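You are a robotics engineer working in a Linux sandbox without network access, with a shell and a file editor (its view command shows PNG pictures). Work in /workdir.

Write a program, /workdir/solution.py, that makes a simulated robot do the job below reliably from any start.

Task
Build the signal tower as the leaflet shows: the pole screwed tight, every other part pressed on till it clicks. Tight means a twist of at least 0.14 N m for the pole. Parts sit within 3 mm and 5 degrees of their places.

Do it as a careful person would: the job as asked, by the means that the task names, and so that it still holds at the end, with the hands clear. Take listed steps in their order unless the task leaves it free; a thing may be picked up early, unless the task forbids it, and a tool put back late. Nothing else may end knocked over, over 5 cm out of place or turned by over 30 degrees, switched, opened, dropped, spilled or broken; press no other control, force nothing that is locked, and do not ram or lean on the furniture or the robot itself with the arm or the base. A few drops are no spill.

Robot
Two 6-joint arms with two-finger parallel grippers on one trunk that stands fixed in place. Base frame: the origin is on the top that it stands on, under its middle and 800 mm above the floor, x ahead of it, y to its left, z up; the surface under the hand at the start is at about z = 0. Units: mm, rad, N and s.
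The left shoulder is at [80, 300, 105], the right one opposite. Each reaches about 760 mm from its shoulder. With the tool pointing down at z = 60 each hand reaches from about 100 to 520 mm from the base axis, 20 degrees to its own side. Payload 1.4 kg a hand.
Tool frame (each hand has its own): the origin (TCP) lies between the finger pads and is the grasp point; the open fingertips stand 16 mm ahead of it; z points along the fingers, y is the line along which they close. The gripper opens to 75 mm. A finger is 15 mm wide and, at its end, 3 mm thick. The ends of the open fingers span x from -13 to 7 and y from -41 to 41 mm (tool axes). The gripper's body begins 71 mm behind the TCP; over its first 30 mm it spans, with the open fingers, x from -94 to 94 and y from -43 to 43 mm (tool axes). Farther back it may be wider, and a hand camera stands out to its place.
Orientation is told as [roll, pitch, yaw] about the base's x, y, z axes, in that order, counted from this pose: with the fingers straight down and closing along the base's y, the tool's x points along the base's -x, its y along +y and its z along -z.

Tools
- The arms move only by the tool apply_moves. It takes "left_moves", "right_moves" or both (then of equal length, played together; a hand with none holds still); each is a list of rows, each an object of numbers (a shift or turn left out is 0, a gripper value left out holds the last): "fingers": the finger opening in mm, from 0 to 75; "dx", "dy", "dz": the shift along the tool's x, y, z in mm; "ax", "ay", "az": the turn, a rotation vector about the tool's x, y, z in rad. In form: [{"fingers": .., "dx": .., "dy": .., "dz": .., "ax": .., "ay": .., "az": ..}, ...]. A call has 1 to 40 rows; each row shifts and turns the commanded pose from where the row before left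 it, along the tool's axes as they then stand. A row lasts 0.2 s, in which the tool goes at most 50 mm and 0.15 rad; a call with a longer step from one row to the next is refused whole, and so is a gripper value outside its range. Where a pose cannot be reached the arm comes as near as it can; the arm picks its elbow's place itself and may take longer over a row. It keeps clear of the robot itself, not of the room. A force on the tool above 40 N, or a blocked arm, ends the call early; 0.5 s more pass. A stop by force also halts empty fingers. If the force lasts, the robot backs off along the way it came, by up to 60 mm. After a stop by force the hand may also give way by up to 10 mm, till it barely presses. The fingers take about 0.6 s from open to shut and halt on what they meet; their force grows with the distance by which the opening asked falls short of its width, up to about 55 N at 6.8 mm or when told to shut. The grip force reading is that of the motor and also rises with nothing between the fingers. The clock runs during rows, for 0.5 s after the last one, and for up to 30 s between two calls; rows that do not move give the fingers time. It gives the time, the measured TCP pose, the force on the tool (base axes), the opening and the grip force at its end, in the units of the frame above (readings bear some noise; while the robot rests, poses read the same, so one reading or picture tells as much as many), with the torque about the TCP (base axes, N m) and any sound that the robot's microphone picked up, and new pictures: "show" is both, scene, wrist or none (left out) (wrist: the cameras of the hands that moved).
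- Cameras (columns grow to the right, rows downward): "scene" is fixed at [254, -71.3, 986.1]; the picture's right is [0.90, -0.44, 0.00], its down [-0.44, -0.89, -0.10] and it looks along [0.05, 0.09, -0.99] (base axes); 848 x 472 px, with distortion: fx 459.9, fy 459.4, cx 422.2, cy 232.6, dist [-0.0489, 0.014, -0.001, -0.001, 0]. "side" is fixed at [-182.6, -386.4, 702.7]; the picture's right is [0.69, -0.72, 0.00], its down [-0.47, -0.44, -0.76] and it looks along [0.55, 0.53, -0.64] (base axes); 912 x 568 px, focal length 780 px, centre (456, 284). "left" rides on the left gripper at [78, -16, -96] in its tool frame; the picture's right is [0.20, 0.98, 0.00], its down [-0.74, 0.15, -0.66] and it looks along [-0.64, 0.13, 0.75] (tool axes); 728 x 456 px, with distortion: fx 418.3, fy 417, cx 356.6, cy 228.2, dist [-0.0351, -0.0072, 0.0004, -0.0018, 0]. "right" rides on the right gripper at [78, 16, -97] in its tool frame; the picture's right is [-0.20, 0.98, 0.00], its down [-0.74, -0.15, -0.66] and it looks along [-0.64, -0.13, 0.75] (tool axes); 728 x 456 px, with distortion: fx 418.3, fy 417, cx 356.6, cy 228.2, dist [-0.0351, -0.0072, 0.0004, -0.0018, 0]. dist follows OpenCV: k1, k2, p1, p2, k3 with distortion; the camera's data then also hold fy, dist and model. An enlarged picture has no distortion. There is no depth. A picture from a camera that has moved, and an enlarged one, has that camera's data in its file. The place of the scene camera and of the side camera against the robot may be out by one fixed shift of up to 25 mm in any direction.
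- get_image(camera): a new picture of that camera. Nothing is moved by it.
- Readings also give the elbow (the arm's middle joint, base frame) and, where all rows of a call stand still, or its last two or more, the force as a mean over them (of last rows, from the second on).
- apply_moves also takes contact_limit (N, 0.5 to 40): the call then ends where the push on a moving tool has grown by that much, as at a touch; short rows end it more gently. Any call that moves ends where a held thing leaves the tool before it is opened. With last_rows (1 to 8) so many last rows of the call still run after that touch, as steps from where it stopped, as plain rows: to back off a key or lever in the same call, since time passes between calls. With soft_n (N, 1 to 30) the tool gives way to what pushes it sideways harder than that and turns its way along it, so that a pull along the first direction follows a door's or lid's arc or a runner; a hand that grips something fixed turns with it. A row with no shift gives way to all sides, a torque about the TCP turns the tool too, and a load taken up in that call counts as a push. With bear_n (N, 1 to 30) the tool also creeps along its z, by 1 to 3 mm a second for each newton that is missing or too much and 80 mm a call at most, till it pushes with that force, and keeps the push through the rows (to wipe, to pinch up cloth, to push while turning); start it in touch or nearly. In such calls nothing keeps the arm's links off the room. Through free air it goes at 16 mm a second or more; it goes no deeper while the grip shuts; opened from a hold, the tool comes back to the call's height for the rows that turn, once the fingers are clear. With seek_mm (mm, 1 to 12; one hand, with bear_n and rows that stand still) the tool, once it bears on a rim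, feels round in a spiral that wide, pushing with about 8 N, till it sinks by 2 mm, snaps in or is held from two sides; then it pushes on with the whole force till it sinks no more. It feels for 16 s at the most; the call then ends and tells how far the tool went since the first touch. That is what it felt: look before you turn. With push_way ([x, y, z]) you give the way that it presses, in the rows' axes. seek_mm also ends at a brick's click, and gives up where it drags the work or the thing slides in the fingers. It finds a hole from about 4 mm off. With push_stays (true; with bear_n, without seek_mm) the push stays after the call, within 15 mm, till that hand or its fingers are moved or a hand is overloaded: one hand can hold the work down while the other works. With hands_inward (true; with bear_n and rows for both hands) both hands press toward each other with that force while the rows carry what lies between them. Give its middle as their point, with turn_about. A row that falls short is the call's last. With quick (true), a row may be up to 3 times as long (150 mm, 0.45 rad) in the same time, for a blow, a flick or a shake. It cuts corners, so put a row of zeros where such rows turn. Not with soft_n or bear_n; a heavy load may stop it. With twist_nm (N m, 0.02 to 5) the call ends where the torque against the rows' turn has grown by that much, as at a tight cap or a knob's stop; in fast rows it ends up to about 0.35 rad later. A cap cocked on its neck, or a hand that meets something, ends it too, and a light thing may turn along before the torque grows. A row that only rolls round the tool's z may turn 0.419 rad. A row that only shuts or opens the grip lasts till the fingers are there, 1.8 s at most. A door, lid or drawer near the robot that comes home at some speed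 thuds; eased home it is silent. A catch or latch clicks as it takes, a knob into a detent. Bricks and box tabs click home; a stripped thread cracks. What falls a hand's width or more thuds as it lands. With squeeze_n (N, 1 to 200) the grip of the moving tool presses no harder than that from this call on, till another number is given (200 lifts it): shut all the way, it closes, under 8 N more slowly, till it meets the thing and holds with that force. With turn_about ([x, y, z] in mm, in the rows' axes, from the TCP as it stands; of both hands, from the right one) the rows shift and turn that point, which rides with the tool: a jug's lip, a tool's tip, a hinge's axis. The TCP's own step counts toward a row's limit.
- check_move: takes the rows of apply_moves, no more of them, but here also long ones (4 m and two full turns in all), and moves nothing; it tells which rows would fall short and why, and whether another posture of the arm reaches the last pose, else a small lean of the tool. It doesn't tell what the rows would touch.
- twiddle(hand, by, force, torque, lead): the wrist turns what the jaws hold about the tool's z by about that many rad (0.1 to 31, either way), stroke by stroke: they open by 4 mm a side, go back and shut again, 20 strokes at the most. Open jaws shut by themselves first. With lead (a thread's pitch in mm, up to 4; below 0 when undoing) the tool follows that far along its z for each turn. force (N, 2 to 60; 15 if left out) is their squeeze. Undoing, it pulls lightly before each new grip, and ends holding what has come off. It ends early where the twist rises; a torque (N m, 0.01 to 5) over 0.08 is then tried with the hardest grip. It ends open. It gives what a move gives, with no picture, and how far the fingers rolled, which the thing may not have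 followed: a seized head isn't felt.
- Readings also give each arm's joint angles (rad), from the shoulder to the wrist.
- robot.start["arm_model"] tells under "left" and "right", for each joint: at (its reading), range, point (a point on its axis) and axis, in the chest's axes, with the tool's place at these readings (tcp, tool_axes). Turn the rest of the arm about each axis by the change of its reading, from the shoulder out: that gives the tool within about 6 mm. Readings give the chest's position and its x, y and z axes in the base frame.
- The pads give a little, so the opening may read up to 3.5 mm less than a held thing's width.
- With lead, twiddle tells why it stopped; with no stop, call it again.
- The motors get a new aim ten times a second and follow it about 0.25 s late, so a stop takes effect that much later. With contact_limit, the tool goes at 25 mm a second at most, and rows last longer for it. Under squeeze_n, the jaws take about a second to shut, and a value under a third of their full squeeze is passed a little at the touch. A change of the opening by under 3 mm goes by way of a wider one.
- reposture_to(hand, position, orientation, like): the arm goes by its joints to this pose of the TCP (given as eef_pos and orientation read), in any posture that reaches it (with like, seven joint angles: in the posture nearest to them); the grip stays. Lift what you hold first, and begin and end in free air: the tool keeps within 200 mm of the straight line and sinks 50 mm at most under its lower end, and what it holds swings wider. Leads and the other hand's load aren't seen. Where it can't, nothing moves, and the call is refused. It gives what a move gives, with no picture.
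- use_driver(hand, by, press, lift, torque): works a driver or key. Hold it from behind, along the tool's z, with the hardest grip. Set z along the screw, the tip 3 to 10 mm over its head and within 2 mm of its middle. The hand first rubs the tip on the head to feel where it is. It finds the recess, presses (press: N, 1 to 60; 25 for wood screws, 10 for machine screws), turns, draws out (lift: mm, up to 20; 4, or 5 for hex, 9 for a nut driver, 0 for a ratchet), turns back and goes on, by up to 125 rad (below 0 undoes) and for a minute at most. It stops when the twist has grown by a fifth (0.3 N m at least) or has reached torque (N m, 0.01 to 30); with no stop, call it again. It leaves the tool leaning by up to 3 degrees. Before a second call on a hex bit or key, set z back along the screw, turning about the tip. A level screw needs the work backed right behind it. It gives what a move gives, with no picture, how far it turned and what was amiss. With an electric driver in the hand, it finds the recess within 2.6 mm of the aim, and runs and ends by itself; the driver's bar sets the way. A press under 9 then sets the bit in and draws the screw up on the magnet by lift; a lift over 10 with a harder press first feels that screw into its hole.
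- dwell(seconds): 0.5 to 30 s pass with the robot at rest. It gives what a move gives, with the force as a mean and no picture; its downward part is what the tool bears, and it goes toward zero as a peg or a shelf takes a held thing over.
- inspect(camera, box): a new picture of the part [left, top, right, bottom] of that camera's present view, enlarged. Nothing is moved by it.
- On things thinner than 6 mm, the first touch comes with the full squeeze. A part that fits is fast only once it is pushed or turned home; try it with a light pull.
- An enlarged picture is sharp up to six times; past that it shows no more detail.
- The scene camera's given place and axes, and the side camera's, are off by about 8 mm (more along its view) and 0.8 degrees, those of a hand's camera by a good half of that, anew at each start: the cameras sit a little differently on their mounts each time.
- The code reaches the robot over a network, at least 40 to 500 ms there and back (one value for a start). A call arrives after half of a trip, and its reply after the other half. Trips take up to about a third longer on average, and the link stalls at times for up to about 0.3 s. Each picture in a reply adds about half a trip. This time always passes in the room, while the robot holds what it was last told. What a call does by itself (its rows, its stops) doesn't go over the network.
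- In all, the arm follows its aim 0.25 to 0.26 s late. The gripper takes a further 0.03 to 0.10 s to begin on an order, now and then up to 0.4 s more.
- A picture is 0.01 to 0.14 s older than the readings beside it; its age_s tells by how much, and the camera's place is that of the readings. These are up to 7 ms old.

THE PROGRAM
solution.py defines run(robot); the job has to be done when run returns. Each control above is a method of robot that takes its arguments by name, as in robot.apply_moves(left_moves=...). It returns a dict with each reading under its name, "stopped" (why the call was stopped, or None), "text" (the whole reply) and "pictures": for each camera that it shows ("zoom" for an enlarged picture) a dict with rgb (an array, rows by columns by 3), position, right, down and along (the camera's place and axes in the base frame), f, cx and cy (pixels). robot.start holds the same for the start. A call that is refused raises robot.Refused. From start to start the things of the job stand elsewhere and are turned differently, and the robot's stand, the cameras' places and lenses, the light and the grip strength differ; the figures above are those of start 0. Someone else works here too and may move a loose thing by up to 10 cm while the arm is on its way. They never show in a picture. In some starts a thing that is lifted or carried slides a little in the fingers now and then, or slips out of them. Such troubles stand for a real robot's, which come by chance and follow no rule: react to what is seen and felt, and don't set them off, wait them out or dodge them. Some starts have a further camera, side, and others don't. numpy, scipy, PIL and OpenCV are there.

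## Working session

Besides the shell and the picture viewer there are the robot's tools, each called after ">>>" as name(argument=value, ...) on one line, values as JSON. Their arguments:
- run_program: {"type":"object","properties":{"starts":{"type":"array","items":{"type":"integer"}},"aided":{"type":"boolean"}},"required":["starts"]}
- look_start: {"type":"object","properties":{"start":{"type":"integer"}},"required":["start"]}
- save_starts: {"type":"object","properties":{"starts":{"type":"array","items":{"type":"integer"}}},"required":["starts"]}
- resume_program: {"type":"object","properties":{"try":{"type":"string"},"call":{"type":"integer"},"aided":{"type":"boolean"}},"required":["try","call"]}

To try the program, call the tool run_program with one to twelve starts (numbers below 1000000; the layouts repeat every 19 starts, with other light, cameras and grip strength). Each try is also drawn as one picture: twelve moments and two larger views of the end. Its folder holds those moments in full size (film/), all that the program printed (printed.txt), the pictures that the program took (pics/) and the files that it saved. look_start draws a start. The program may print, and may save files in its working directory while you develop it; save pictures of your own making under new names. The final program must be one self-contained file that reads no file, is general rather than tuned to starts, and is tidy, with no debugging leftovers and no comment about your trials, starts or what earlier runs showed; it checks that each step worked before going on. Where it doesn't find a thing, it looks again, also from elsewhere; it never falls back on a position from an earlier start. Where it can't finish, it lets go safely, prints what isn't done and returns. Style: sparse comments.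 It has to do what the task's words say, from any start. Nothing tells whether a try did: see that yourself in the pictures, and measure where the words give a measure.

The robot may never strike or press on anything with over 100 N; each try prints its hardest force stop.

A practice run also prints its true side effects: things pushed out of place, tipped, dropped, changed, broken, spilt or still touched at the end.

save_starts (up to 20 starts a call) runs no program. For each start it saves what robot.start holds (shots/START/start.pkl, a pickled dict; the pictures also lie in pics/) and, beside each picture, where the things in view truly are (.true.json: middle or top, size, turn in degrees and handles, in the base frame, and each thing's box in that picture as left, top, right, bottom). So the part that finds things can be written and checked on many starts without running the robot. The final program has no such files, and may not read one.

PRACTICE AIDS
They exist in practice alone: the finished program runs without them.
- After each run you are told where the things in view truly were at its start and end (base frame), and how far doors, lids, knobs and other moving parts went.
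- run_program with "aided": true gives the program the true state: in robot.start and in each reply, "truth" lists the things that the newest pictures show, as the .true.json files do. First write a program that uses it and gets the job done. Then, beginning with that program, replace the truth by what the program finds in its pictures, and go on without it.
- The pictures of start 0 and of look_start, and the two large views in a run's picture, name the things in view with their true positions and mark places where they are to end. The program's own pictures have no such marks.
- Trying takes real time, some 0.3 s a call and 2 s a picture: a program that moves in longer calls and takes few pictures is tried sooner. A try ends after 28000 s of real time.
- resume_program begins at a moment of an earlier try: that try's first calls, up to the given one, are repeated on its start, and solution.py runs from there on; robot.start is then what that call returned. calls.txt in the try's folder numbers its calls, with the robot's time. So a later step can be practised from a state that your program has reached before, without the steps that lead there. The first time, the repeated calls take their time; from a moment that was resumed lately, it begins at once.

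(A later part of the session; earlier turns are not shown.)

```bash
cd /workdir; cat src/c_vision.py
```

```text
# ---------------------------------------------------------------- vision

HUES = {"red": (358, 12), "yellow": (43, 8), "green": (135, 22), "blue": (217, 12)}


def ramp(x, zero, one):
    return np.clip((x - zero) / (one - zero), 0, 1)


def sample(image, u):
    """The image's values at a list or a table of picture points."""
    values = cv2.remap(image, np.float32(u).reshape(len(u), -1, 2), None, cv2.INTER_LINEAR)
    return values.reshape(u.shape[:-1] + image.shape[2:])


def doubled(n):
    """Directions with twice their angle, so that opposite ones count alike."""
    return np.float32(np.c_[n[:, 0] ** 2 - n[:, 1] ** 2, 2 * n[:, 0] * n[:, 1]])


def camera_pose(picture):
    u, _, v = np.linalg.svd(np.array([picture["right"], picture["down"], picture["along"]]).T)
    return np.array(picture["position"], float), u @ v


class Eye:
    """A camera without distortion, and the solids known to block its sight."""

    def __init__(self, picture, t, R, blockers=()):
        self.t, self.R, self.blockers = t, R, list(blockers)
        self.f = np.array([picture["f"], picture.get("fy", picture["f"])])
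        self.c = np.array([picture["cx"], picture["cy"]])
        self.size = np.array(picture["rgb"].shape[1::-1])

    def project(self, X):
        c = (X - self.t) @ self.R
        return self.f * c[..., :2] / np.maximum(c[..., 2:], 1) + self.c

    def on_level(self, u, z):
        d = np.concatenate([(u - self.c) / self.f, np.ones(u.shape[:-1] + (1,))], -1) @ self.R.T
        return self.t + d * (z - self.t[2]) / np.minimum(d[..., 2:], -.05)

    def scale(self, X):
        return self.f[0] / max((X - self.t) @ self.R[:, 2], 1)

    def holds(self, u, margin=4):
        return ((u > margin) & (u < self.size - margin)).all(-1)

    def sees(self, X):
        seen = self.holds(self.project(X))
        if not self.blockers:
            return seen
        rays = X[:, None] + unit(self.t - X)[:, None] * np.r_[0:60:2., 60:300:4.][:, None]
        ahead = (rays - self.t) @ self.R[:, 2] > 20
        for blocker in self.blockers:
            seen &= ~(blocker(rays) & ahead).any(1)
        return seen

    def outline(self, shape, pose, step):
        F = frame_of(pose.axis)
        X, T = shape.edges((self.t - pose.p) @ F, step)
        return X @ F.T + pose.p, T @ F.T

    def share_seen(self, shape, pose):
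        return self.sees(self.outline(shape, pose, 4.)[0]).mean()

    def trace(self, X, T):
        """Picture points and picture normals of edge points with tangents."""
        u = self.project(X)
        d = unit(self.project(X + .1 * T) - u)
        return u, np.c_[-d[:, 1], d[:, 0]]

    def pull(self, X, n):
        """How far the picture of each point X moves along n for a shift of X."""
        c = (X - self.t) @ self.R
        return np.c_[n * self.f, -(n * self.f * c[:, :2]).sum(1) / c[:, 2]] / c[:, 2:] @ self.R.T


class View(Eye):
    """A picture; grain tells the direction of the edge at each pixel."""

    def __init__(self, picture, t, R, blockers=()):
        super().__init__(picture, t, R, blockers)
        self.rgb, self.tints = picture["rgb"], {}
        if np.any(picture.get("dist", 0)):
            K = np.array([[self.f[0], 0, self.c[0]], [0, self.f[1], self.c[1]], [0, 0, 1]])
            self.rgb = cv2.undistort(self.rgb, K, np.array(picture["dist"], float))
        self.tone = cv2.GaussianBlur(np.sqrt(self.rgb.astype(np.float32) + 10), (0, 0), .8)
        gx, gy = cv2.Sobel(self.tone, -1, 1, 0) / 8, cv2.Sobel(self.tone, -1, 0, 1) / 8
        self.contrast = (gx * gx + gy * gy).sum(2, keepdims=True)
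        self.grain = np.dstack([(gx * gx - gy * gy).sum(2), 2 * (gx * gy).sum(2)]) / (self.contrast + .01)

    def tint(self, colour):
        """How surely each pixel has a colour, from 0 to 1."""
        if colour not in self.tints:
            hue, saturation, value = cv2.split(cv2.cvtColor(self.rgb.astype(np.float32), cv2.COLOR_RGB2HSV))
            chroma = saturation * value / (value + 40)
            if colour in HUES:
                middle, width = HUES[colour]
                tint = ramp(chroma, .14, .3) * ramp(abs((hue - middle + 180) % 360 - 180), width + 8, width)
            elif colour == "brass":
                tint = ramp(self.tone[..., 0] - self.tone[..., 2], .8, 1.8)
            elif colour == "black":
                tint = ramp(chroma, .3, .18) * ramp(value, 150, 110)
            else:
                tint = np.maximum(ramp(chroma, .3, .18), self.tint("blue"))
            self.tints[colour] = tint
        return self.tints[colour]

    def snap(self, u, n, reach):
        """Offset along n from u to the likeliest edge, and that edge's strength."""
        s = np.arange(-np.ceil(reach) - 1, np.ceil(reach) + 1.01, .5)
        across = u[:, None] + n[:, None] * s[:, None]
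        t = np.c_[-n[:, 1], n[:, 0]][:, None]
        line = np.mean([cv2.remap(self.tone, (across + k * t).astype(np.float32), None, cv2.INTER_LINEAR,
                                  borderMode=cv2.BORDER_REPLICATE) for k in (-1.5, 0, 1.5)], 0)
        g = np.linalg.norm(line[:, 2:] - line[:, :-2], axis=2)
        before, g, after, s = g[:, :-2], g[:, 1:-1], g[:, 2:], s[2:-2]
        peak = (g >= after) & (g > before)
        best = np.arange(len(u)), (peak * g / (g + .4) * np.exp(-.8 * (s / reach) ** 2)).argmax(1)
        a, b, c, peak = before[best], g[best], after[best], peak[best]
        return s[best[1]] + peak * .25 * (a - c) / np.minimum(a - 2 * b + c, -1e-6), b * peak


def robust_step(J, off, strength, reach, prior, prior_off):
    x = np.zeros(J.shape[1])
    for _ in range(5):
        w = strength ** 2 / (strength ** 2 + .02) / (1 + ((off - J @ x) / (.35 * reach)) ** 2) * 60 / len(off) / reach ** 2
        x = np.linalg.solve((J.T * w) @ J + prior, J.T @ (w * off) + prior @ prior_off)
    return x


def fit(view, shape, pose, reach=2.5, prior=None, spread=(30., 30., 30.), tilt_spread=20.):
    """Pulls the shape's edges onto the picture's; the spreads tell how far it may stray from the prior pose."""
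    prior, half, k = prior or pose, shape.height / 2, view.scale(pose.at(shape.height / 2))
    weight = np.diag(np.r_[spread, np.radians(np.resize(tilt_spread, 2))] ** -2.)
    for mm in np.r_[np.geomspace(reach, .5, 7), .4, .4]:
        X, T = view.outline(shape, pose, max(.7, 4 / k))
        seen = view.sees(X)
        if seen.sum() < max(12, .25 * len(X)):
            break
        X, T, F, px = X[seen], T[seen], frame_of(pose.axis), max(mm * k, 1.5)
        u, n = view.trace(X, T)
        off, strength = view.snap(u, n, px)
        a = view.pull(X, n)
        x = robust_step(np.c_[a, np.cross(X - pose.at(half), a) @ F[:, :2]], off, strength, px, weight,
                        np.r_[prior.at(half) - pose.at(half), np.cross(pose.axis, prior.axis) @ F[:, :2]])
        axis = rot(F[:, :2] @ x[3:]) @ pose.axis
        pose = Pose(pose.at(half) + x[:3] - half * axis, axis)
    return pose


def sketch(view, part, pose, step):
    """What a part should look like: edge points with their normals, and (colour, weight, points) for its faces."""
    shape, F, k = part.shape, frame_of(pose.axis), view.scale(pose.p)
    X, T = view.outline(shape, pose, step)
    body = view.project(X[(X - pose.p) @ pose.axis > shape.bare])
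    rim = body[np.argmax(heading(np.arange(0, 6.28, .2))[:, :2] @ body.T, 1)]
    middle, facing = rim.mean(0), unit(view.t - pose.p) @ pose.axis
    faces = [(part.colour, .6, np.vstack([middle + share * (rim - middle) for share in (.4, .6, .8)]))]
    if part.colour in HUES:
        faces.append((part.colour, -.5, rim + 3.5 * k * unit(rim - middle)))
    if part.colour == "black" and shape is not FOOT and facing > .3:
        ring = view.project(pose.at(shape.height) + 7.6 * heading(np.arange(0, 6.28, .2)) @ F.T)
        faces.append(("brass", .3 if shape is TERMINAL else -.3, ring))
    if shape is POLE and abs(facing) < .6:
        height, across = grid(np.arange(3, 49, step), (-8, -4, 4, 8))
        sheen = pose.at(height[:, None]) + across[:, None] * unit(np.cross(view.t - pose.p, pose.axis))
        X, T = np.vstack([X, sheen]), np.vstack([T, 0 * sheen + pose.axis])
    if shape is COVER and .2 < facing < .96:
        out = heading(bearing((view.t - pose.p) @ F) + np.arange(-1.3, 1.3, step / shape.radius)) @ F.T
        X, T = np.vstack([X, pose.at(15.5) + shape.radius * out]), np.vstack([T, np.cross(pose.axis, out)])
    return X, *view.trace(X, T), faces


def likeness(view, part, pose, colours=1.):
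    """How well the picture shows that part in that pose, up to 1; with colours=0, by its edges alone."""
    X, u, n, faces = sketch(view, part, pose, max(.7, 3 / view.scale(pose.p)))
    seen = view.sees(X)
    if seen.sum() < max(12, .3 * len(X)):
        return 0.
    score = np.mean([(sample(view.grain, u + s * n) * doubled(n)).sum(1) for s in (-.5, .5)], 0)[seen].mean()
    return score + colours * sum(weight * sample(view.tint(colour), at).mean() - max(weight, 0) for colour, weight, at in faces)


def slide(view, part, poses, radius, level=False, peaks=1):
    """Slides the sketch of each pose over the picture by up to radius mm. Gives (match, pose), best first."""
    shape = part.shape
    middle = poses[0].at(shape.height / 2)
    zoom = min(1., 1.2 / view.scale(middle))
    k = zoom * view.scale(middle)
    m, pad = int(radius * k) + 1, int(k * (np.hypot(shape.radius, shape.height / 2) * 1.5 + 20))
    corner = view.project(middle) - (m + pad) / zoom
    colours = [part.colour, "brass"] if part.colour == "black" else [part.colour]
    patch = np.dstack([cv2.warpAffine(layer, np.c_[np.eye(2), -corner], (int(2 * (m + pad) / zoom),) * 2)
                       for layer in (view.grain, *map(view.tint, colours))])
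    patch = cv2.GaussianBlur(cv2.resize(patch, (2 * (m + pad),) * 2, interpolation=cv2.INTER_AREA), (0, 0), .7 * k)
    found = []
    for pose in poses:
        _, u, n, faces = sketch(view, part, pose, 1.5)
        marks = [(u, slice(2), doubled(n))] + [(at, 2 + colours.index(colour), weight / 2) for colour, weight, at in faces]
        stencil = np.zeros((2 * pad, 2 * pad, patch.shape[2]), np.float32)
        for at, layer, value in marks:
            column, row = np.clip(np.round((at - corner + .5) * zoom - .5).astype(int) - m, 0, 2 * pad - 1).T
            np.add.at(stencil[..., layer], (row, column), value / len(at))
        x, y, w, h = cv2.boundingRect(np.uint8(stencil.any(2)))
        match = cv2.matchTemplate(patch[y:y + h + 2 * m, x:x + w + 2 * m], stencil[y:y + h, x:x + w], cv2.TM_CCORR)
        match -= sum(max(weight, 0) / 2 for _, weight, _ in faces)
        middle = pose.at(shape.height / 2)
        for _ in range(peaks):
            _, best, _, at = cv2.minMaxLoc(match)
            cv2.circle(match, at, int(k * shape.radius), -9, -1)
            shift = view.R[:, :2] @ (np.array(at) - m) / zoom / view.scale(middle)
            if level:
                shift = view.on_level(view.project(middle + shift), middle[2]) - middle
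            found.append((best, Pose(pose.p + shift, pose.axis)))
    return sorted(found, key=lambda f: -f[0])


def polish(view, part, starts, **prior):
    """Fits from each start, then from starts around the best pose until that stays the best. Gives (likeness, pose)."""
    random, half = np.random.default_rng(0), part.shape.height / 2
    starts, score, pose, stale = list(starts), -np.inf, None, 0
    while starts or stale < (4 if score > .7 else 9):
        if not starts:
            size, sight = 1 + stale % 3, unit(pose.at(half) - view.t)
            axis = rot(.035 * size * random.normal(size=3)) @ pose.axis
            starts = [Pose(pose.at(half) + size * (.5 * random.normal(size=3) + 2 * random.normal() * sight) - half * axis, axis)]
            stale += 1
        other = fit(view, part.shape, starts.pop(0), **prior)
        merit = likeness(view, part, other, 0)
        if merit > score + .005:
            score, pose, stale = merit, other, 0
    return score, pose


def refind(view, part, pose, radius, depths=(0.,), tip=False, **prior):
    """Finds a part that is within radius mm of pose and turned about alike, or tipped a bit. Gives (likeness, pose)."""
    sight = unit(pose.p - view.t)
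    starts = slide(view, part, [Pose(pose.p + d * sight, pose.axis) for d in depths], radius)
    return polish(view, part, [pose] + [climb(view, part, start) if tip else start for _, start in starts[:2]], **prior)


def find_hold(view, part, hold):
    """A held part's pose, from a view in the tool's frame. It can only have slid or turned along the pads."""
    half = part.shape.height / 2
    middle, axis = hold.at(half) * [1, 0, 1], unit(hold.axis * [1, 0, 1])
    hold = Pose(middle - half * axis, axis)
    score, found = refind(view, part, hold, 6, prior=hold, spread=(3, .7, 3), tilt_spread=(.5, 8.))
    sight = unit((middle - view.t) * [1, 0, 1])
    slid = [Pose(middle + depth * sight - half * turned, turned)
            for depth in range(-8, 25, 8) for turned in about(1, np.radians(np.arange(-40, 41, 10))) @ axis]
    starts = [start for _, start in slide(view, part, slid, 24)[:3]]
    if length(starts[0].at(half) - found.at(half)) > 5 or degrees_between(starts[0].axis, found.axis) > 8:
        slid_score, slid = polish(view, part, starts, prior=hold, spread=(20, .7, 20), tilt_spread=(.5, 25.))
        score, found = max((score, found), (slid_score - .06, slid), key=lambda fitted: fitted[0])
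    axis = unit(found.axis * [1, 0, 1])
    return Pose(found.at(half) - half * axis, axis) if score > .4 else hold


def resting_height(shape, axis):
    """The height of a part's middle over what it rests on."""
    return abs(axis[2]) * shape.height / 2 + length(axis[:2]) * shape.radius


def resting(shape, spot, tilts):
    """Poses with the part's middle over a spot, tipped by these angles in all directions."""
    poses = []
    for tilt in np.radians(tilts):
        count = max(1, round(np.sin(tilt) * (14 + shape.height / 4)))
        axes = np.sin(tilt) * heading(np.arange(count) * 2 * np.pi / count) + np.cos(tilt) * UP
        poses += [Pose(spot + resting_height(shape, axis) * UP - shape.height / 2 * axis, axis) for axis in axes]
    return poses


def climb(view, part, pose):
    """Tips a pose and moves it along the line of sight for as long as its sketch gets better."""
    half, turn = part.shape.height / 2, .17
    for _ in range(7):
        middle = pose.at(half)
        axes = rot(turn * heading(np.arange(0, 6.2, 1.05)) @ frame_of(pose.axis).T) @ pose.axis
        nearer = [Pose(pose.p + k * turn * (view.t - middle), pose.axis) for k in (0, -.2, .2)]
        best = slide(view, part, nearer + [Pose(middle - half * axis, axis) for axis in axes], 4)[0][1]
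        if best.axis is pose.axis and abs((best.p - pose.p) @ view.R[:, 2]) < .1:
            turn /= 2
        pose = best
        if turn < .04:
            break
    return pose


def search(view, part, spots, radius, tilts, count, close=False):
    """Looks for a part within radius of spots on the table. Gives (likeness, pose), best first."""
    shape, starts, chosen = part.shape, [], []
    for spot in spots:
        starts += slide(view, part, resting(shape, spot, tilts), radius, level=True, peaks=1 + (radius > 30))
    for _, start in sorted(starts, key=lambda s: -s[0] - .05 * s[1].axis[2]):
        near = [c for c in chosen if np.linalg.norm(c.at(shape.height / 2) - start.at(shape.height / 2)) < 15]
        if len(chosen) < count and len(near) < 4:
            chosen += [start] * all(degrees_between(c.axis, start.axis) > 20 for c in near)
    if close:
        chosen += [climb(view, part, start) for start in chosen]
    poses = [fit(view, shape, start, spread=(10, 10, 6), tilt_spread=1. if part is BASE else 15.) for start in chosen]
    return sorted(((likeness(view, part, pose) + .04 * pose.axis[2], pose) for pose in poses), key=lambda f: -f[0])


def search_close(view, part, guess):
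    """The likeliest poses of a part in a close view, however it is turned."""
    middle = guess.at(part.shape.height / 2)
    found = search(view, part, [middle - resting_height(part.shape, guess.axis) * UP], 32, (0, 20, 45, 70, 90, 180), 5, close=True)
    found = [pose for _, pose in found[:4] if abs((pose.at(part.shape.height / 2) - middle)[2]) < 30]
    return [refind(view, part, guess, 25, tip=True)[1]] + [polish(view, part, [pose])[1] for pose in found[:1]] + found[1:]


def compare(views, part, pose):
    """Keeps a pose's axis and fits its place in each view. Gives the mean likeness, and the pose that suits all views."""
    half = part.shape.height / 2
    fits = [max((fit(view, part.shape, start, spread=(8, 8, 8), tilt_spread=.5) for start in (pose, slide(view, part, [pose], 10)[0][1])),
                key=lambda other: likeness(view, part, other)) for view in views]
    sights = [unit(other.at(half) - view.t) for view, other in zip(views, fits)]
    weights = [np.eye(3) - .9 * np.outer(sight, sight) for sight in sights]
    middle = np.linalg.solve(sum(weights), sum(weight @ other.at(half) for weight, other in zip(weights, fits)))
    return np.mean([likeness(view, part, other) for view, other in zip(views, fits)]), Pose(middle - half * pose.axis, pose.axis)


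def search_all(view, part, thorough=False):
    """Looks for a part on all of the table that a picture shows."""
    shape = part.shape
    if part.colour in HUES:
        _, _, stats, middles = cv2.connectedComponentsWithStats(np.uint8(view.tint(part.colour) > .5))
        spots = view.on_level(middles[1:], 6 + shape.height / 2)
        areas = stats[1:, cv2.CC_STAT_AREA] / np.array([view.scale(spot) for spot in spots]) ** 2
        spots, radius = spots[(areas > .7 * shape.radius ** 2) & (areas < 16 * shape.radius ** 2)], shape.radius + 2
    else:
        spots, radius = np.transpose(grid(*(np.arange(low + 75, high, 150) for low, high in AREA.T), [0])), 77
    spots[:, 2] = 0 if part is BASE else 6
    tilts = (0,) if part is BASE else (0, 30, 90, 180) if thorough else (0, 20) if part.colour == "black" else (0, 90)
    return search(view, part, spots[view.holds(view.project(spots), -60)], radius, tilts, 12)


def find_tips(views, t, R, opening):
    """The point between the fingertips in the frame of a hand's camera, which sits at about t, R in the tool's frame."""
    blend = np.uint8(np.mean([view.rgb for view in views], 0))
    view = View(dict(rgb=blend, f=views[0].f[0], fy=views[0].f[1], cx=views[0].c[0], cy=views[0].c[1]), t, R)
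    share = np.linspace(.1, .9, 10)[:, None, None]
    X = (PAD_EDGE[:-1] + share * np.diff(PAD_EDGE, axis=0)).reshape(-1, 3) + [0, opening / 2, 0]
    X, T = np.vstack([X, X * [1, -1, 1]]), np.tile(np.diff(PAD_EDGE, axis=0), (2 * len(share), 1))
    found = []
    for shift in np.transpose(grid(range(-8, 9, 4), range(-8, 9, 4), range(-16, 17, 8))) @ R.T:
        for px in (8, 5, 3, 2, 1.5, 1.5):
            u, n = view.trace(X + shift, unit(T))
            off, strength = view.snap(u, n, px)
            shift = shift + robust_step(view.pull(X + shift, n), off, strength, px, np.eye(3) / 100, -shift)
        found.append((np.mean(strength / (strength + .2) * (abs(off) < .8)), (TIP + shift - t) @ R))
    return max(found, key=lambda f: f[0])[1]


def find_screws(view, foot):
    """The foot's middle and axes in the camera's frame, by the dark sockets of its screws; None unless all four show."""
    x, y = np.meshgrid(*[np.arange(-58, 58, .25)] * 2)
    u = view.project(foot.at(SCREWS[0, 2]) + np.dstack([x, y]) @ frame_of(foot.axis)[:, :2].T)
    flat = sample(view.tone.mean(2), u)
    ring = np.min([ndimage.shift(flat, 11 * way[:2], order=0) for way in heading(np.arange(0, 6.2, .52))], 0)
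    depth = cv2.GaussianBlur(ring - flat, (0, 0), 2) * (abs(np.hypot(x, y) - SCREWS[0, 0]) < 11)
    spots = {}
    for _ in SCREWS:
        at = np.unravel_index(depth.argmax(), depth.shape)
        if depth[at] < .5:
            return None
        distance = np.hypot(x - x[at], y - y[at])
        dark = np.maximum(flat[at] + .8 * depth[at] - flat, 0) * (distance < 2.6)
        spots[np.arctan2(y[at], x[at])] = np.average(u.reshape(-1, 2), 0, np.minimum(dark, .5 * dark.max()).ravel())
        depth[distance < 40] = 0
    rays = (np.array([spots[angle] for angle in sorted(spots)]) - view.c) / view.f
    _, turn, p = cv2.solvePnP(SCREWS, rays, np.eye(3), None)
    p, R = p.ravel(), rot(turn.ravel())
    X = p + SCREWS @ R.T
    return (p, R) if abs(X[:, :2] - rays * X[:, 2:]).max() < .2 else None
```

```bash
cd /workdir; cat src/d_arm.py src/e_world.py
```

```text
# ---------------------------------------------------------------- arms

# How far an arm may differ from its data: joint offsets, base shift, the camera's shift and turn, and its focal length.
ARM_SPREAD = np.array([.01, .005, .008, .035, .04, .035, 1.5, 1.5, 1.5, 3, 3, 7, .005, .005, .005, .004])


class Arm:
    """An arm with its calibration. Poses and joint angles are the true ones, unless they are called read."""
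    FRICTION = np.array([.005, .010, .012, .009, .006, .006])
    STIFFNESS = np.array([80., 80, 80, 10, 10, 10])

    def __init__(self, robot, name):
        self.robot, self.name = robot, name
        start = robot.start
        self.side = 1 if name == "left" else -1
        points = np.array(start["arm_model"][name]["point"]) + start["chest position"]
        self.nominal = Chain(np.array([*points[0, :2], points[1, 2]]))
        self.parked = np.array([self.side * 1.55, -.25, 1.75, .9, 0, 0])
        self.take(start)
        self.aim, self.grip, self.held, self.latched = self.read.copy(), 75., None, False
        self.plain = start["pictures"][name]
        p, R = self.nominal.pose(self.read)
        t, C = camera_pose(self.plain)
        self.mount = (t - p) @ R, R.T @ C
        self.lever = self.nominal.jacobian(self.read, p)[:3]
        self.adjust(np.zeros(len(ARM_SPREAD)))

    def adjust(self, errors):
        """Takes on a calibration. The readings tend to be true at the start pose, so the base moves against the offsets."""
        self.offsets, shift, self.mount_error, stretch = np.split(errors, [6, 9, 15])
        self.chain = Chain(self.nominal.base + shift - .8 * self.lever @ self.offsets)
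        self.zoom = 1 + stretch[0]

    def take(self, reply):
        R = Rotation.from_euler("xyz", reply[self.name + "_orientation"]).as_matrix() @ DOWN
        self.read = self.nominal.joints(np.array(reply[self.name + "_eef_pos"]), R)
        self.opening = reply[self.name + "_opening"]
        self.reply = reply
        for sound in re.findall("snap|click|pop", "".join(re.findall("heard:.*", reply["text"]))):
            self.latched = sound != "pop"

    @property
    def q(self):
        return self.read + self.offsets

    def pose(self, q=None):
        return self.chain.pose(self.q if q is None else q)

    def joints(self, p, R):
        return self.chain.joints(p, R)

    def is_parked(self):
        return abs(self.read - self.parked).max() < .1

    def room(self, q):
        """The distance to the nearest joint limit; negative where q can't be had."""
        both = np.stack([q, q - self.offsets])
        return np.nan_to_num(np.minimum(both - Chain.LOW, Chain.HIGH - both).min((0, -1)), nan=-1)

    def grips(self, shape):
        return -5 < self.opening - 2 * shape.radius < 2.5

    def camera(self, q):
        p, R = self.pose(q)
        C = R @ self.mount[1]
        return p + R @ self.mount[0] + C @ self.mount_error[:3], C @ rot(self.mount_error[3:])

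    def eye(self, q, picture=None):
        """The hand's camera in a posture, with a picture if there is one."""
        (p, R), opening = self.pose(q), self.opening
        fingers = [lambda X: in_fingers((X - p) @ R, opening, 1.5)]
        eye = View(picture, *self.camera(q), fingers) if picture else Eye(self.plain, *self.camera(q), fingers)
        eye.f = eye.f * self.zoom
        return eye

    def look(self, at=None, half=None):
        """A picture of the hand's camera; with at, enlarged to about half mm around that point."""
        if at is None:
            return self.eye(self.q, self.robot.get_image(camera=self.name)["pictures"][self.name])
        eye = self.eye(self.q)
        reach = eye.size * np.clip(half * eye.scale(at) / eye.size[1], .09, .49)
        u = np.clip(eye.project(at), reach, eye.size - reach)
        box = np.r_[u - reach, u + reach].round().tolist()
        return self.eye(self.q, self.robot.inspect(camera=self.name, box=box)["pictures"]["zoom"])

    def between(self, a, b, step):
        """Postures from a (left out) to b, no more than a row apart."""
        p, R = self.nominal.pose(np.linspace(a, b, 9))
        rows = max(length(np.diff(p, axis=0)).max() / step, length(rotvec(R[:-1].transpose(0, 2, 1) @ R[1:])).max() / .135)
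        return list(np.linspace(a, b, int(8 * rows) + 2)[1:])

    def rows(self, aims):
        p, R = self.nominal.pose(aims)
        steps = np.c_[np.einsum("nij,ni->nj", R[:-1], np.diff(p, axis=0)), rotvec(R[:-1].transpose(0, 2, 1) @ R[1:])]
        rows = [dict(zip(("dx", "dy", "dz", "ax", "ay", "az"), row.tolist())) for row in steps]
        rows[0]["fingers"] = float(self.grip)
        return {self.name + "_moves": rows}

    def aims(self, stations, step):
        """What to tell the arm, row by row, for it to pass through these postures."""
        if np.isnan(stations).any():
            raise Setback("a pose is out of reach")
        path = [self.aim]
        for q in stations:
            path += self.between(path[-1], np.clip(q - self.offsets, Chain.LOW + .004, Chain.HIGH - .004), step)

    def allows(self, stations):
        """Whether the robot, which keeps clear of itself, would go through these postures."""
        if np.isnan(stations).any():
            return False
        path = self.aims(stations, 40.)
        path = path[np.linspace(0, len(path) - 1, min(len(path), 41)).round().astype(int)]
        return "fall short" not in self.robot.check_move(**self.rows(path))["text"]

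    def play(self, stations, fingers=None, step=40., **options):
        """Moves through postures, with one row for each that is near."""
        self.grip = self.grip if fingers is None else fingers
        path = self.aims([*stations, stations[-1]], step)
        for first in range(1, len(path), 40):
            aims = path[first - 1:first + 40]
            self.take(self.robot.apply_moves(**self.rows(aims), **options))
            self.aim = aims[-1]
            if self.reply["stopped"] or "out of reach" in self.reply["text"]:
                self.aim = self.read.copy()
                raise Setback(self.reply["stopped"] or "a pose is out of reach")

    def fingers(self, opening, **options):
        self.play([self.aim + self.offsets] * 3, opening, **options)

    def synchronise(self):
        """Rows are relative, and stops lose count of them: this tells the arm its aim outright."""
        p, R = self.nominal.pose(self.aim)
        self.take(self.robot.reposture_to(hand=self.name, position=p.tolist(), like=list(self.reply[self.name + "_joint angles"]),
                                          orientation=Rotation.from_matrix(R @ DOWN).as_euler("xyz").tolist()))

    def led(self, p, R, step):
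        """Aims along the straight way to a pose; each joint is led by as much as friction holds it back."""
        p0, R0 = self.pose()
        s = np.linspace(0, 1, int(length(p - p0) / step) + 2)[1:, None]
        way = self.joints(p0 + s * (p - p0), R0 @ rot(s * rotvec(R0.T @ R)))
        return way + self.FRICTION * np.tanh((way - self.q) / .002)

    def glide(self, p, R, within=np.inf, step=6.):
        """A short, exact move. Gives the miss."""
        for _ in range(3):
            self.play(self.led(p, R, step))
            miss = length(p - self.pose()[0])
            if miss < within:
                break
        return miss

    def loaded(self, q, point, force):
        """The aim with which the soft joints, held in posture q, push with a force at a point."""
        return q + force @ self.chain.jacobian(q, point)[:3] / 1000 / self.STIFFNESS


def calibrate(arms, sightings, tips):
    """Adjusts the arms so that all sightings agree on the foot. Gives the foot's place, and the worst miss.

    sightings holds (arm, read joints, the foot's middle and axes in the camera's frame), tips each arm's fingertips in it.
    """
    def feet():
        return [(t + C @ (p * [1, 1, arm.zoom]), C @ R) for arm, read, p, R in sightings for t, C in [arm.camera(read + arm.offsets)]]

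    def misses(x):
        out = [x[3:]]
        for arm, tip, errors in zip(arms, tips, x[3:].reshape(len(arms), -1)):
            arm.adjust(errors * ARM_SPREAD)
            t, C = arm.mount
            out.append((t + C @ (arm.mount_error[:3] + rot(arm.mount_error[3:]) @ (tip * [1, 1, arm.zoom])) - TIP) / .6)
        for p, R in feet():
            out += [(p - [*x[:2], 0]) / 1.2, np.r_[R[:2, 2], np.sin(4 * (bearing(R[:, 0]) - x[2])) / 4] / .005]
        return np.concatenate(out)

    p, R = feet()[0]
    x = least_squares(misses, np.r_[p[:2], bearing(R[:, 0]), np.zeros(len(ARM_SPREAD) * len(arms))]).x
    misses(x)
    foot = np.r_[x[:2], 0]
    return foot, max(length(p - foot) for p, _ in feet())


# ---------------------------------------------------------------- the table from above

AREA = np.array([[40., -380], [640, 520]])
BOARD_TOP, RACK_TOP, CLUTTER_TOP = 12., 24., 75.
LEAFLET_SIZE, LEAFLET_LEAN = np.array([420., 297]), np.radians(64)


def top_view(robot, scale=1.25):
    """Enlarged pictures of the scene camera, joined into one that looks straight down with x up and y to the left."""
    plain = robot.get_image(camera="scene")["pictures"]["scene"]
    whole = View(plain, *camera_pose(plain))
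    x, y = np.meshgrid(*(np.arange(high, low, -1 / scale) for low, high in AREA.T), indexing="ij")
    X = np.dstack([x, y, 0 * x])
    u = whole.project(X)
    shown, coarse = whole.holds(u, 1), sample(whole.rgb, u)
    low, high = u[shown].min(0), u[shown].max(0)
    counts = np.ceil((high - low) / whole.size / whole.scale(X[shown].mean(0)) * scale - .15).astype(int)
    total, weight = coarse * 1e-3, np.full(x.shape + (1,), 1e-3)
    for corner in np.transpose(grid(*map(range, counts))):
        box = np.clip(low + (high - low) / counts * [corner, corner + 1] + [[-8], [8]], 0, whole.size)
        picture = robot.inspect(camera="scene", box=box.round().ravel().tolist())["pictures"]["zoom"]
        tile = Eye(picture, *camera_pose(picture))
        u = tile.project(X)
        depth = np.clip(np.minimum(u, tile.size - 1 - u).min(-1) - 2, 0, 40) * shown
        if depth.any():
            fine = sample(picture["rgb"], u)
            gain = np.median((coarse[depth > 0] + 1.) / (fine[depth > 0] + 1.), 0)
            total, weight = total + fine * gain * depth[..., None] ** 2, weight + depth[..., None] ** 2
    cy, cx = (AREA[1] - whole.t[:2]) * scale
    picture = dict(rgb=np.clip(total / weight, 0, 255).astype(np.uint8), f=scale * whole.t[2], cx=cx, cy=cy)
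    return View(picture, whole.t, np.array([[0., -1, 0], [-1, 0, 0], [0, 0, -1]]))


def leaflet_frame(yaw):
    """Axes along the leaflet's lower edge, up its face, and into it."""
    return about(2, yaw) @ about(1, np.pi / 2 - LEAFLET_LEAN) @ np.array([[0., 0, 1], [1, 0, 0], [0, 1, 0]])


def find_leaflet(view):
    """The middle of the leaflet's lower edge and its yaw: where white paper begins along three sides."""
    paper, half = view.tone.min(2), LEAFLET_SIZE[0] / 2
    rim = np.array([(s, 0, 0, 1) for s in np.linspace(-half, half, 41)]
                   + [(side * half, up, -side, 0) for side in (1, -1) for up in range(10, 130, 12)])
    best = np.array([520., 50, 0])
    for reach, step, depth in (((110, 150, .06), (3, 6, .02), 3.5), ((4, 10, .02), (1, 2, .005), 1.5)):
        x, y, yaw = grid(*(middle + np.arange(-far, far * 1.01, by) for middle, far, by in zip(best, reach, step)))
        axes = leaflet_frame(yaw)[..., :2].transpose(0, 2, 1)
        inner, outer = (sample(paper, view.project(np.c_[x, y, 0 * x][:, None] + (rim[:, :2] + d * rim[:, 2:]) @ axes))
                        for d in (depth, -depth))
        best = np.c_[x, y, yaw][np.clip(inner - outer, -.5, 3).mean(1).argmax()]
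    return np.array([*best[:2], 0]), best[2]


def find_layers(view, things):
    """(height, distance map) for the blue boards, for what is fixed on them, and for clutter."""
    def flat(image, height):
        x, y = np.meshgrid(*(np.arange(low, high) for low, high in AREA.T), indexing="ij")
        return sample(np.float32(image), view.project(np.dstack([x, y, 0 * x + height])))

    def blobs(mask, size):
        return cv2.morphologyEx(np.uint8(mask), cv2.MORPH_OPEN, np.ones((size, size)))

    free = np.ones(view.rgb.shape[:2], np.uint8)
    for shape, pose in things:
        hull = cv2.convexHull(np.int32(view.project(view.outline(shape, pose, 3.)[0])))
        cv2.polylines(cv2.fillPoly(free, [hull], 0), [hull], True, 0, 9)
    blue = cv2.morphologyEx(blobs(flat(view.tint("blue"), BOARD_TOP) > .7, 15), cv2.MORPH_CLOSE, np.ones((45, 45)))
    boards = np.zeros_like(blue)
    for contour in cv2.findContours(blue, cv2.RETR_EXTERNAL, cv2.CHAIN_APPROX_SIMPLE)[0]:
        if cv2.contourArea(contour) > 6000:
            cv2.fillPoly(boards, [np.int32(cv2.boxPoints(cv2.minAreaRect(contour)))], 1)
    racks = blobs(cv2.erode(boards, np.ones((7, 7))) * flat(free * (view.tint("blue") < .3), RACK_TOP - 3) > .5, 6)
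    sharp = view.grain * free[..., None] * view.contrast / (view.contrast + .1)
    texture = cv2.GaussianBlur(length(sharp), (0, 0), 10) - length(cv2.GaussianBlur(sharp, (0, 0), 10))
    clutter = blobs(flat(texture, BOARD_TOP) * (1 - boards) > .2, 20)
    return [(height, cv2.distanceTransform(1 - mask, cv2.DIST_L2, 5) - cv2.distanceTransform(mask, cv2.DIST_L2, 5))
            for height, mask in ((BOARD_TOP, boards), (RACK_TOP, racks), (RACK_TOP, clutter))]


def outside(*excess):
    """Signed distance to a box, from how far a point lies beyond each pair of its faces."""
    return np.sqrt(sum(np.maximum(e, 0) ** 2 for e in excess)) + np.minimum(np.maximum.reduce(excess), 0)


def cylinder(X, pose, radius, height):
    d = X - pose.p
    h = d @ pose.axis
    return outside(np.sqrt(np.maximum(np.einsum("...i,...i", d, d) - h * h, 0)) - radius, abs(h - height / 2) - height / 2)


class World:
    """What stands on the table. The tower is kept in the base frame, all else on the scene camera's map of it."""

    def __init__(self, arms):
        self.fixtures = [(Pose(np.zeros(3), UP), 65, 900)]
        self.fixtures += [(Pose(arm.chain.base * [1, 1, 0], UP), 40, 150) for arm in arms]
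        self.parked = {arm.side: Pose(shoulder, unit(elbow - shoulder))
                       for arm in arms for shoulder, elbow, *_ in [arm.chain.links(arm.parked)]}
        self.leaflet, self.layers = (np.array([470., 50, 0]), 0.), []
        self.leads, self.misses = {}, []
        self.foot, self.built = None, [BASE]
        self.pairs, self.gain, self.shift = [], 1 + 0j, 0j

    def real(self, X):
        w = self.gain * (X[..., 0] + 1j * X[..., 1]) + self.shift
        return np.stack([w.real, w.imag, X[..., 2]], -1)

    def mapped(self, X):
        w = (X[..., 0] + 1j * X[..., 1] - self.shift) / self.gain
        return np.stack([w.real, w.imag, X[..., 2]], -1)

    def register(self, mapped, real):
        """Ties the map to the base frame by one more point, unless the thing there has moved meanwhile."""
        a, b = complex(*mapped[:2]), complex(*real[:2])
        if self.pairs and abs(self.gain * a + self.shift - b) > 6 + .05 * min(abs(a - known) for known, _ in self.pairs):
            return
        self.pairs.append((a, b))
        da, db = (np.array(self.pairs) - np.mean(self.pairs, 0)).T
        self.gain = (db @ da.conj() + 1e4) / (da @ da.conj() + 1e4)
        self.shift = b - self.gain * a

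    def seat(self, part):
        return Pose(self.foot + part.seat * UP, UP)

    def tower(self):
        return [] if self.foot is None else [(part.shape, self.seat(part)) for part in self.built]

    def loose(self, without=None):
        return [(part.shape, pose) for part, (_, pose) in self.leads.items() if part is not without and part not in self.built]

    def behind_leaflet(self, X):
        s, u, n = np.moveaxis((X - self.leaflet[0]) @ leaflet_frame(self.leaflet[1]), -1, 0)
        return outside(abs(s) - LEAFLET_SIZE[0] / 2, u - LEAFLET_SIZE[1], -n)

    def away(self, X):
        """For each layer: its height, and how far beside it these points of the map are."""
        cell = np.clip(X[..., :2] - AREA[0], 0, AREA[1] - AREA[0] - 1).astype(int)
        return [(height, distances[cell[..., 0], cell[..., 1]]) for height, distances in self.layers]

    def update(self, view, parts):
        """Takes in a top view. Parts that no longer show where they did are looked for anew."""
        tower = [(shape, Pose(self.mapped(pose.p), UP)) for shape, pose in self.tower()]
        view.blockers = [solid(shape, pose, 3.) for shape, pose in tower[1:]]
        self.leaflet = find_leaflet(view)
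        for part in [BASE, *parts]:
            score, pose = self.leads.get(part, (0, None))
            if pose is None or (likeness(view, part, pose) < score - .2 and view.share_seen(part.shape, pose) > .9) or part is BASE:
                self.leads.pop(part, None)
                self.leads.update(self.best_lead(view, part))
        if BASE in self.leads:
            foot = self.real(self.leads[BASE][1].p) * [1, 1, 0]
            if self.foot is None or length(foot - self.foot) > 10:
                self.foot = foot
        self.layers = find_layers(view, tower + [(part.shape, pose) for part, (_, pose) in self.leads.items()])

    def best_lead(self, view, part):
        misses, half = [spot for missed, spot in self.misses if missed is part], part.shape.height / 2
        ranked = []
        for _, pose in search_all(view, part, thorough=len(misses) > 1):
            level = resting_height(part.shape, pose.axis) + (0 if part is BASE else BOARD_TOP / 2)
            middle, score = view.on_level(view.project(pose.at(half)), level), likeness(view, part, pose)
            if self.behind_leaflet(middle) > 0 and score > .15:
                doubt = .3 * sum(length(middle - spot) < 20 for spot in misses)
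                ranked.append((score - doubt, Pose(middle - half * pose.axis, pose.axis)))
        if not ranked:
            return {}
        pose = max(ranked, key=lambda r: r[0])[1]
        return {part: (likeness(view, part, pose), pose)}

    def gap(self, X, without=None):
        """Distance from points to the nearest obstacle other than the table."""
        M = self.mapped(X)
        gaps = [cylinder(X, *fixture) for fixture in self.fixtures] + [self.behind_leaflet(M)]
        gaps += [cylinder(X, pose, *bulk) for shape, pose in self.tower() for bulk in shape.bulk]
        gaps += [cylinder(M - BOARD_TOP / 2 * UP, pose, *shape.bulk[0]) for shape, pose in self.loose(without)]
        layers = [outside(away, X[..., 2] - height) for height, away in self.away(M)]
        return np.min(gaps + layers[:2] + [np.maximum(unsure, 2.5) for unsure in layers[2:]], 0)
```

```bash
cd /workdir; cat src/f_plan.py
```

```text
# ---------------------------------------------------------------- paths and grasps

# Balls that fill a finger (x, z, radius) and the rest of the left hand (x, y, z, radius), in the tool's frame.
FINGER_BALLS = np.array([(5, 14.5, 1.5), (0, 14.5, 1.5), (-5, 14.5, 1.5), (4, 7, 3), (-3, 7, 3), (-10, 7, 3),
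                         (3, -2, 4.5), (-6, -2, 4.5), (-15, -2, 4.5), (2, -14, 7), (-12, -14, 7), (-25, -14, 7),
                         (0, -28, 10), (-18, -28, 10), (-36, -28, 10), (-2, -44, 14), (-28, -44, 14), (-54, -44, 14),
                         (-8, -60, 14), (-45, -60, 14), (-80, -60, 14)])
HAND_BALLS = np.array([(-44, 15, -98, 32), (-44, -15, -98, 32), (-5, 0, -98, 30), (-70, 0, -92, 26), (-44, 0, -135, 35),
                       (35, -5, -120, 14), (60, -10, -118, 14), (88, -16, -107, 22)])
BASE_BOX = np.array([40, 104, 59])
# Where a part's axis may cross the pads (x, z, cost), and at which of its heights.
PAD_POINTS = np.array([(0, 5, 0), (0, 10, .8), (-2, 11.5, 1.5), (2, 11.5, 1.5)])
GRIP_HEIGHTS = {POLE: (28, 38, 16), TERMINAL: (17, 22), LAMP: (21, 24, 15), LENS: (23, 29), COVER: (10.5, 12.5, 5.5)}
BACK_OFF, HOPELESS, STROKE_STEP = 55., 60., 7.5


def place_balls(chain, q, balls, other):
    """Where the hand's balls and points on the links are, and how far from its own upper arm and the other one."""
    shoulder, elbow, wrist, cross, p, R = chain.links(q)
    hand = p[..., None, :] + balls[:, :3] @ np.swapaxes(R, -1, -2)
    forearm = np.stack([cross, wrist, *(elbow + k * (wrist - elbow) for k in (0, .25, .5, .75)), (shoulder + elbow) / 2], -2)
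    X = np.concatenate([hand, forearm], -2)
    gap = np.minimum(cylinder(X, other, 38, Chain.UPPER + 60), length(X - other.p) - 60)
    d, upper = hand - shoulder[..., None, :], unit(elbow - shoulder)[..., None, :]
    own = np.minimum(length(d - upper * np.clip((d * upper).sum(-1, keepdims=True), 0, Chain.UPPER)) - 32,
                     length(d + 12 * heading(q[..., :1]) + 8 * UP) - np.where(balls[:, 0] > 50, 51, 58))
    gap[..., :len(balls)] = np.minimum(gap[..., :len(balls)], own)
    return X, gap


def clearance(world, arm, q, opening, without=None):
    """For postures q: the gaps of the hand's, the load's and the links' balls to obstacles, and to the table.

    The robot keeps clear of itself, and of a box round each arm's base, by its readings. Those gaps count double.
    """
    x, z, r = FINGER_BALLS.T
    balls = [np.c_[x, side * (opening / 2 + r), z, r] for side in (1, -1)] + [HAND_BALLS * [1, arm.side, 1, 1]]
    if arm.held and arm.held[0] is not without:
        shape, hold = arm.held[0].shape, arm.held[1]
        balls += [[(*hold.at(h), shape.radius * 1.15) for h in shape.height * np.array([.3, .7])]]
    balls = np.vstack(balls)
    X, gap = place_balls(arm.chain, q, balls, world.parked[-arm.side])
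    read, read_gap = place_balls(arm.nominal, q - arm.offsets, balls, world.parked[-arm.side])
    box = outside(*np.moveaxis(abs(abs(read) - abs(arm.nominal.base) * [1, 1, 0]) - BASE_BOX, -1, 0))
    radii = np.r_[balls[:, 3], [45] * (X.shape[-2] - len(balls))]
    return np.minimum(2 * (np.min([gap, read_gap, box], 0) - radii), world.gap(X, without) - radii), X[..., 2] - radii


def shifted(arm, q, shift):
    """The posture with the TCP shifted, and the tool leaning outward no more than it must; None if there is none."""
    p, R = arm.pose(q)
    options = arm.joints(p + shift, rot(np.outer(np.radians(np.arange(0, 60, 3)), heading(q[0] - np.pi / 2))) @ R)
    options = options[arm.room(options) > .03]
    return options[0] if len(options) else None


def route(world, arm, goal):
    """Stations to a posture that keep off what is known, and above what may not be."""
    def detours(q):
        vias = [shifted(arm, q, up * UP - back * heading(q[0])) for up, back in zip(*grid((0, 40, 85, 140, 220), (0, 100)))]
        return np.array([q] + [via for via in vias[1:] if via is not None])

    def cost(a, b):
        path = np.linspace(a, b, 18)
        gap, low = (d.min(-1) for d in clearance(world, arm, path, max(arm.opening, arm.grip)))
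        tip = np.gradient(arm.pose(path)[0], axis=0)
        way = length(tip) + 6 * length(b - a)
        return (way * (1 + (np.maximum(35 - gap, 0) / 5) ** 2 + 500 * (np.minimum(gap, low) < 2))
                + length(tip[..., :2]) * np.maximum(CLUTTER_TOP - low, 0) / 3).sum(0)

    first, last = detours(arm.q), detours(goal)
    total = cost(first[:1], first)[:, None] + cost(first[:, None], last[None]) + cost(last, last[:1])
    i, j = np.unravel_index(total.argmin(), total.shape)
    return ([first[i]] if i else []) + ([last[j]] if j else []) + [goal]


def viewpoints(world, arm, target, distances, without=None):
    """Postures from which the hand's camera sees a point above the fingers, and their lines of sight."""
    lean, side, roll, distance = grid(np.radians(np.arange(-5, 62, 8)), np.radians(np.arange(-45, 46, 15)),
                                      np.radians(np.arange(-90, 91, 22.5)), distances)
    R = about(2, bearing(target - arm.chain.base)) @ about(1, -lean) @ about(0, side) @ about(2, roll) @ DOWN
    sight = R @ arm.mount[1] @ unit(np.array([0, -.22, 1]))
    q = arm.joints(target - distance[:, None] * sight - R @ arm.mount[0], R)
    fine = arm.room(q) > .1
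    q, sight, distance = q[fine], sight[fine], distance[fine]
    gaps, heights = clearance(world, arm, q, 75.)
    ray = target - sight[:, None] * np.linspace(60, distance, 8).T[..., None]
    fine = (gaps.min(-1) > 25) & (heights.min(-1) > CLUTTER_TOP - 10) & (world.gap(ray, without).min(-1) > 12)
    return q[fine], sight[fine]


def wide(part):
    """The opening with which the fingers come down around a part."""
    return 2 * part.shape.radius + 15


def holds_of(part):
    """The ways to hold a part, as poses in the tool's frame, and what speaks against each."""
    slant, point, height = grid(np.radians(np.arange(-170, 181, 10)), range(len(PAD_POINTS)), GRIP_HEIGHTS[part.shape])
    axis = np.c_[np.sin(slant), 0 * slant, -np.cos(slant)]
    x, z, cost = PAD_POINTS[point].T
    return Pose(np.c_[x, 0 * x, z] - height[:, None] * axis, axis), cost + abs(height - height[0]) / 12


def tool_poses(pose, holds, turns):
    """Tool poses, by hold and by turn about the part's axis, that put the held part in a pose."""
    level = unit(np.cross(pose.axis, UP + [1e-3, 0, 0]))
    outer = np.array([np.cross(level, pose.axis), level, pose.axis]).T @ about(2, turns)
    across = unit(np.cross([0, 1, 0], holds.axis))
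    inner = np.stack([across, np.cross(holds.axis, across), holds.axis], -2).reshape(-1, 1, 3, 3)
    R = outer @ inner
    return pose.p - (R @ holds.p.reshape(-1, 1, 3, 1))[..., 0], R


def grasp_costs(world, arm, part, p, R, rise, floor=0.):
    """How awkward and how tight each tool pose is, with room to back off and to lift by rise. Also gives the postures."""
    q = np.array([arm.joints(p + shift, R) for shift in (0, -BACK_OFF / 2 * R[..., 2], -BACK_OFF * R[..., 2], rise * UP)])
    room = arm.room(q).min(0)
    fine, cost = room > .04, np.full(room.shape, np.inf)
    gaps, heights = clearance(world, arm, q[:, fine], wide(part), part)
    gaps = np.minimum(gaps, heights - floor)
    finger = np.interp(FINGER_BALLS[:, 1], [-40, 7], [14, 4])
    wanted = np.r_[finger, finger, [20] * (gaps.shape[-1] - 2 * len(finger))]
    cost[fine] = (3 * (np.maximum(1 - gaps / wanted, 0) ** 2).sum(-1).max(0) + 25 * (gaps.min((0, -1)) < -1)
                  + 3 * ramp(room[fine], .2, .04) ** 2 + .15 * (q[0, fine, 4:] ** 2).sum(-1))
    return cost, q[0]


def best_grasps(world, arm, part, pose, holds, step=15., rise=30., failed=()):
    """For each hold of a part in a pose: the least cost, and the posture that has it. Postures that failed cost more.

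    The fingers keep above the part's lowest point, as it may look higher over the table than it is.
    """
    floor = np.clip(pose.at(part.shape.height / 2)[2] - resting_height(part.shape, pose.axis), 0, 20)
    cost, q = grasp_costs(world, arm, part, *tool_poses(pose, holds, np.radians(np.arange(0, 360, step))), rise, floor)
    cost += sum(12 * ramp(length(np.nan_to_num(q) - other), .6, .2) for other in failed)
    return cost.min(1), q[np.arange(len(q)), cost.argmin(1)]


def rise_over_tower(world, part, but=None):
    """How far over its seat a part is when it clears the tower's top, parts of one shape left out."""
    return max(pose.p[2] + shape.height for shape, pose in world.tower() if shape is not but) - part.seat


def mounting_costs(world, arm, part, holds, step=15.):
    """Fingertips that reach lower than the part would land on the tower before it is home."""
    cost, q = best_grasps(world, arm, part, world.seat(part), holds, step, rise_over_tower(world, part) + 25)
    slant = np.degrees(np.arctan2(holds.axis[..., 0], -holds.axis[..., 2]))
    tips = np.minimum(*(((corner - holds.p) * holds.axis).sum(-1) for corner in ([FINGER_EDGE, 0, 16], [FINGER_X[-1], 0, 16])))
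    return cost + ((slant + 20) / 45) ** 2 + 2 * ramp(tips, 4.5, 1.5) + HOPELESS * (tips < .5), q


def stagings(world, part):
    """Poses in which a part could be put down on a free bit of the table."""
    spots = np.transpose(grid(np.arange(200, 421, 20.), np.arange(-160, 261, 20.), [0.]))
    room = np.min([world.gap(spots + z * UP, part) for z in (2, 40)], 0)
    tower = length(spots - world.foot)
    merit = np.minimum(room, 70) + np.minimum(tower, 200) / 8 - length(spots - [300, 50, 0]) / 20
    poses = []
    for _ in range(2):
        spot = spots[merit.argmax()]
        merit[length(spots - spot) < 120] -= 100
        poses += [Pose(spot + resting_height(part.shape, axis) * UP - part.shape.height / 2 * axis, axis)
                  for axis in (UP, -UP, *heading(np.radians(np.arange(0, 360, 30))))]
    return poses


def plan_grasp(world, arms, part, pose, failed):
    """The best way to take a part to the tower: (arm, hold, posture, None), or with a pose to put it down in first."""
    holds, own = holds_of(part)
    picks = [best_grasps(world, arm, part, pose, holds, failed=failed) for arm in arms]
    picking = np.array([cost + own for cost, _ in picks])
    mounting = finishing = np.array([mounting_costs(world, arm, part, holds)[0] for arm in arms])
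    plans = [(picking + mounting, None)]
    if plans[0][0].min() > 16:
        places = stagings(world, part)
        there = np.array([[best_grasps(world, arm, part, place, holds, 30. if place.axis[2] else 180.)[0] for arm in arms]
                          for place in places])
        tolls = np.array([8 + 8 * (part.shape is (LAMP if place.axis[2] else COVER)) for place in places])
        for _ in range(2):
            staged = there + (tolls + (there + own + finishing).min((1, 2)))[:, None, None]
            finishing = np.minimum(mounting, staged.min(0))
        plans += zip(picking + staged, places)
    cost, staging = min(plans, key=lambda plan: plan[0].min())
    if cost.min() > 2 * HOPELESS:
        raise Setback("no hand can get at it")
    a, h = np.unravel_index(cost.argmin(), cost.shape)
    return arms[a], Pose(holds.p[h], holds.axis[h]), picks[a][1][h], staging


def plan_strokes(world, arms, pole):
    """The arm, and its tool poses from the start to the end of the longest clockwise stroke around the pole."""
    slant = np.radians(np.arange(-40, 41, 10))
    axis = np.c_[np.sin(slant), 0 * slant, -np.cos(slant)]
    p, R = tool_poses(pole, Pose([0, 0, 5] - 34 * axis, axis), -np.radians(np.arange(0, 720, STROKE_STEP)))
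    strokes = []
    for arm in arms:
        cost, q = grasp_costs(world, arm, STACK[0], p, R, 0.)
        steady = (np.maximum(cost[:, 1:], cost[:, :-1]) < 5) & (abs(np.diff(q, axis=1)).max(-1) < .3)
        for h, row in enumerate(steady):
            for run, in ndimage.find_objects(ndimage.label(row)[0]):
                span = slice(run.start, min(run.stop, run.start + 28) + 1)
                strokes.append((span.stop - span.start - 12 * abs(slant[h]), arm, p[h, span], R[h, span]))
    if not strokes:
        raise Setback("no hand has room to turn the pole")
    return max(strokes, key=lambda stroke: stroke[0])[1:]
```

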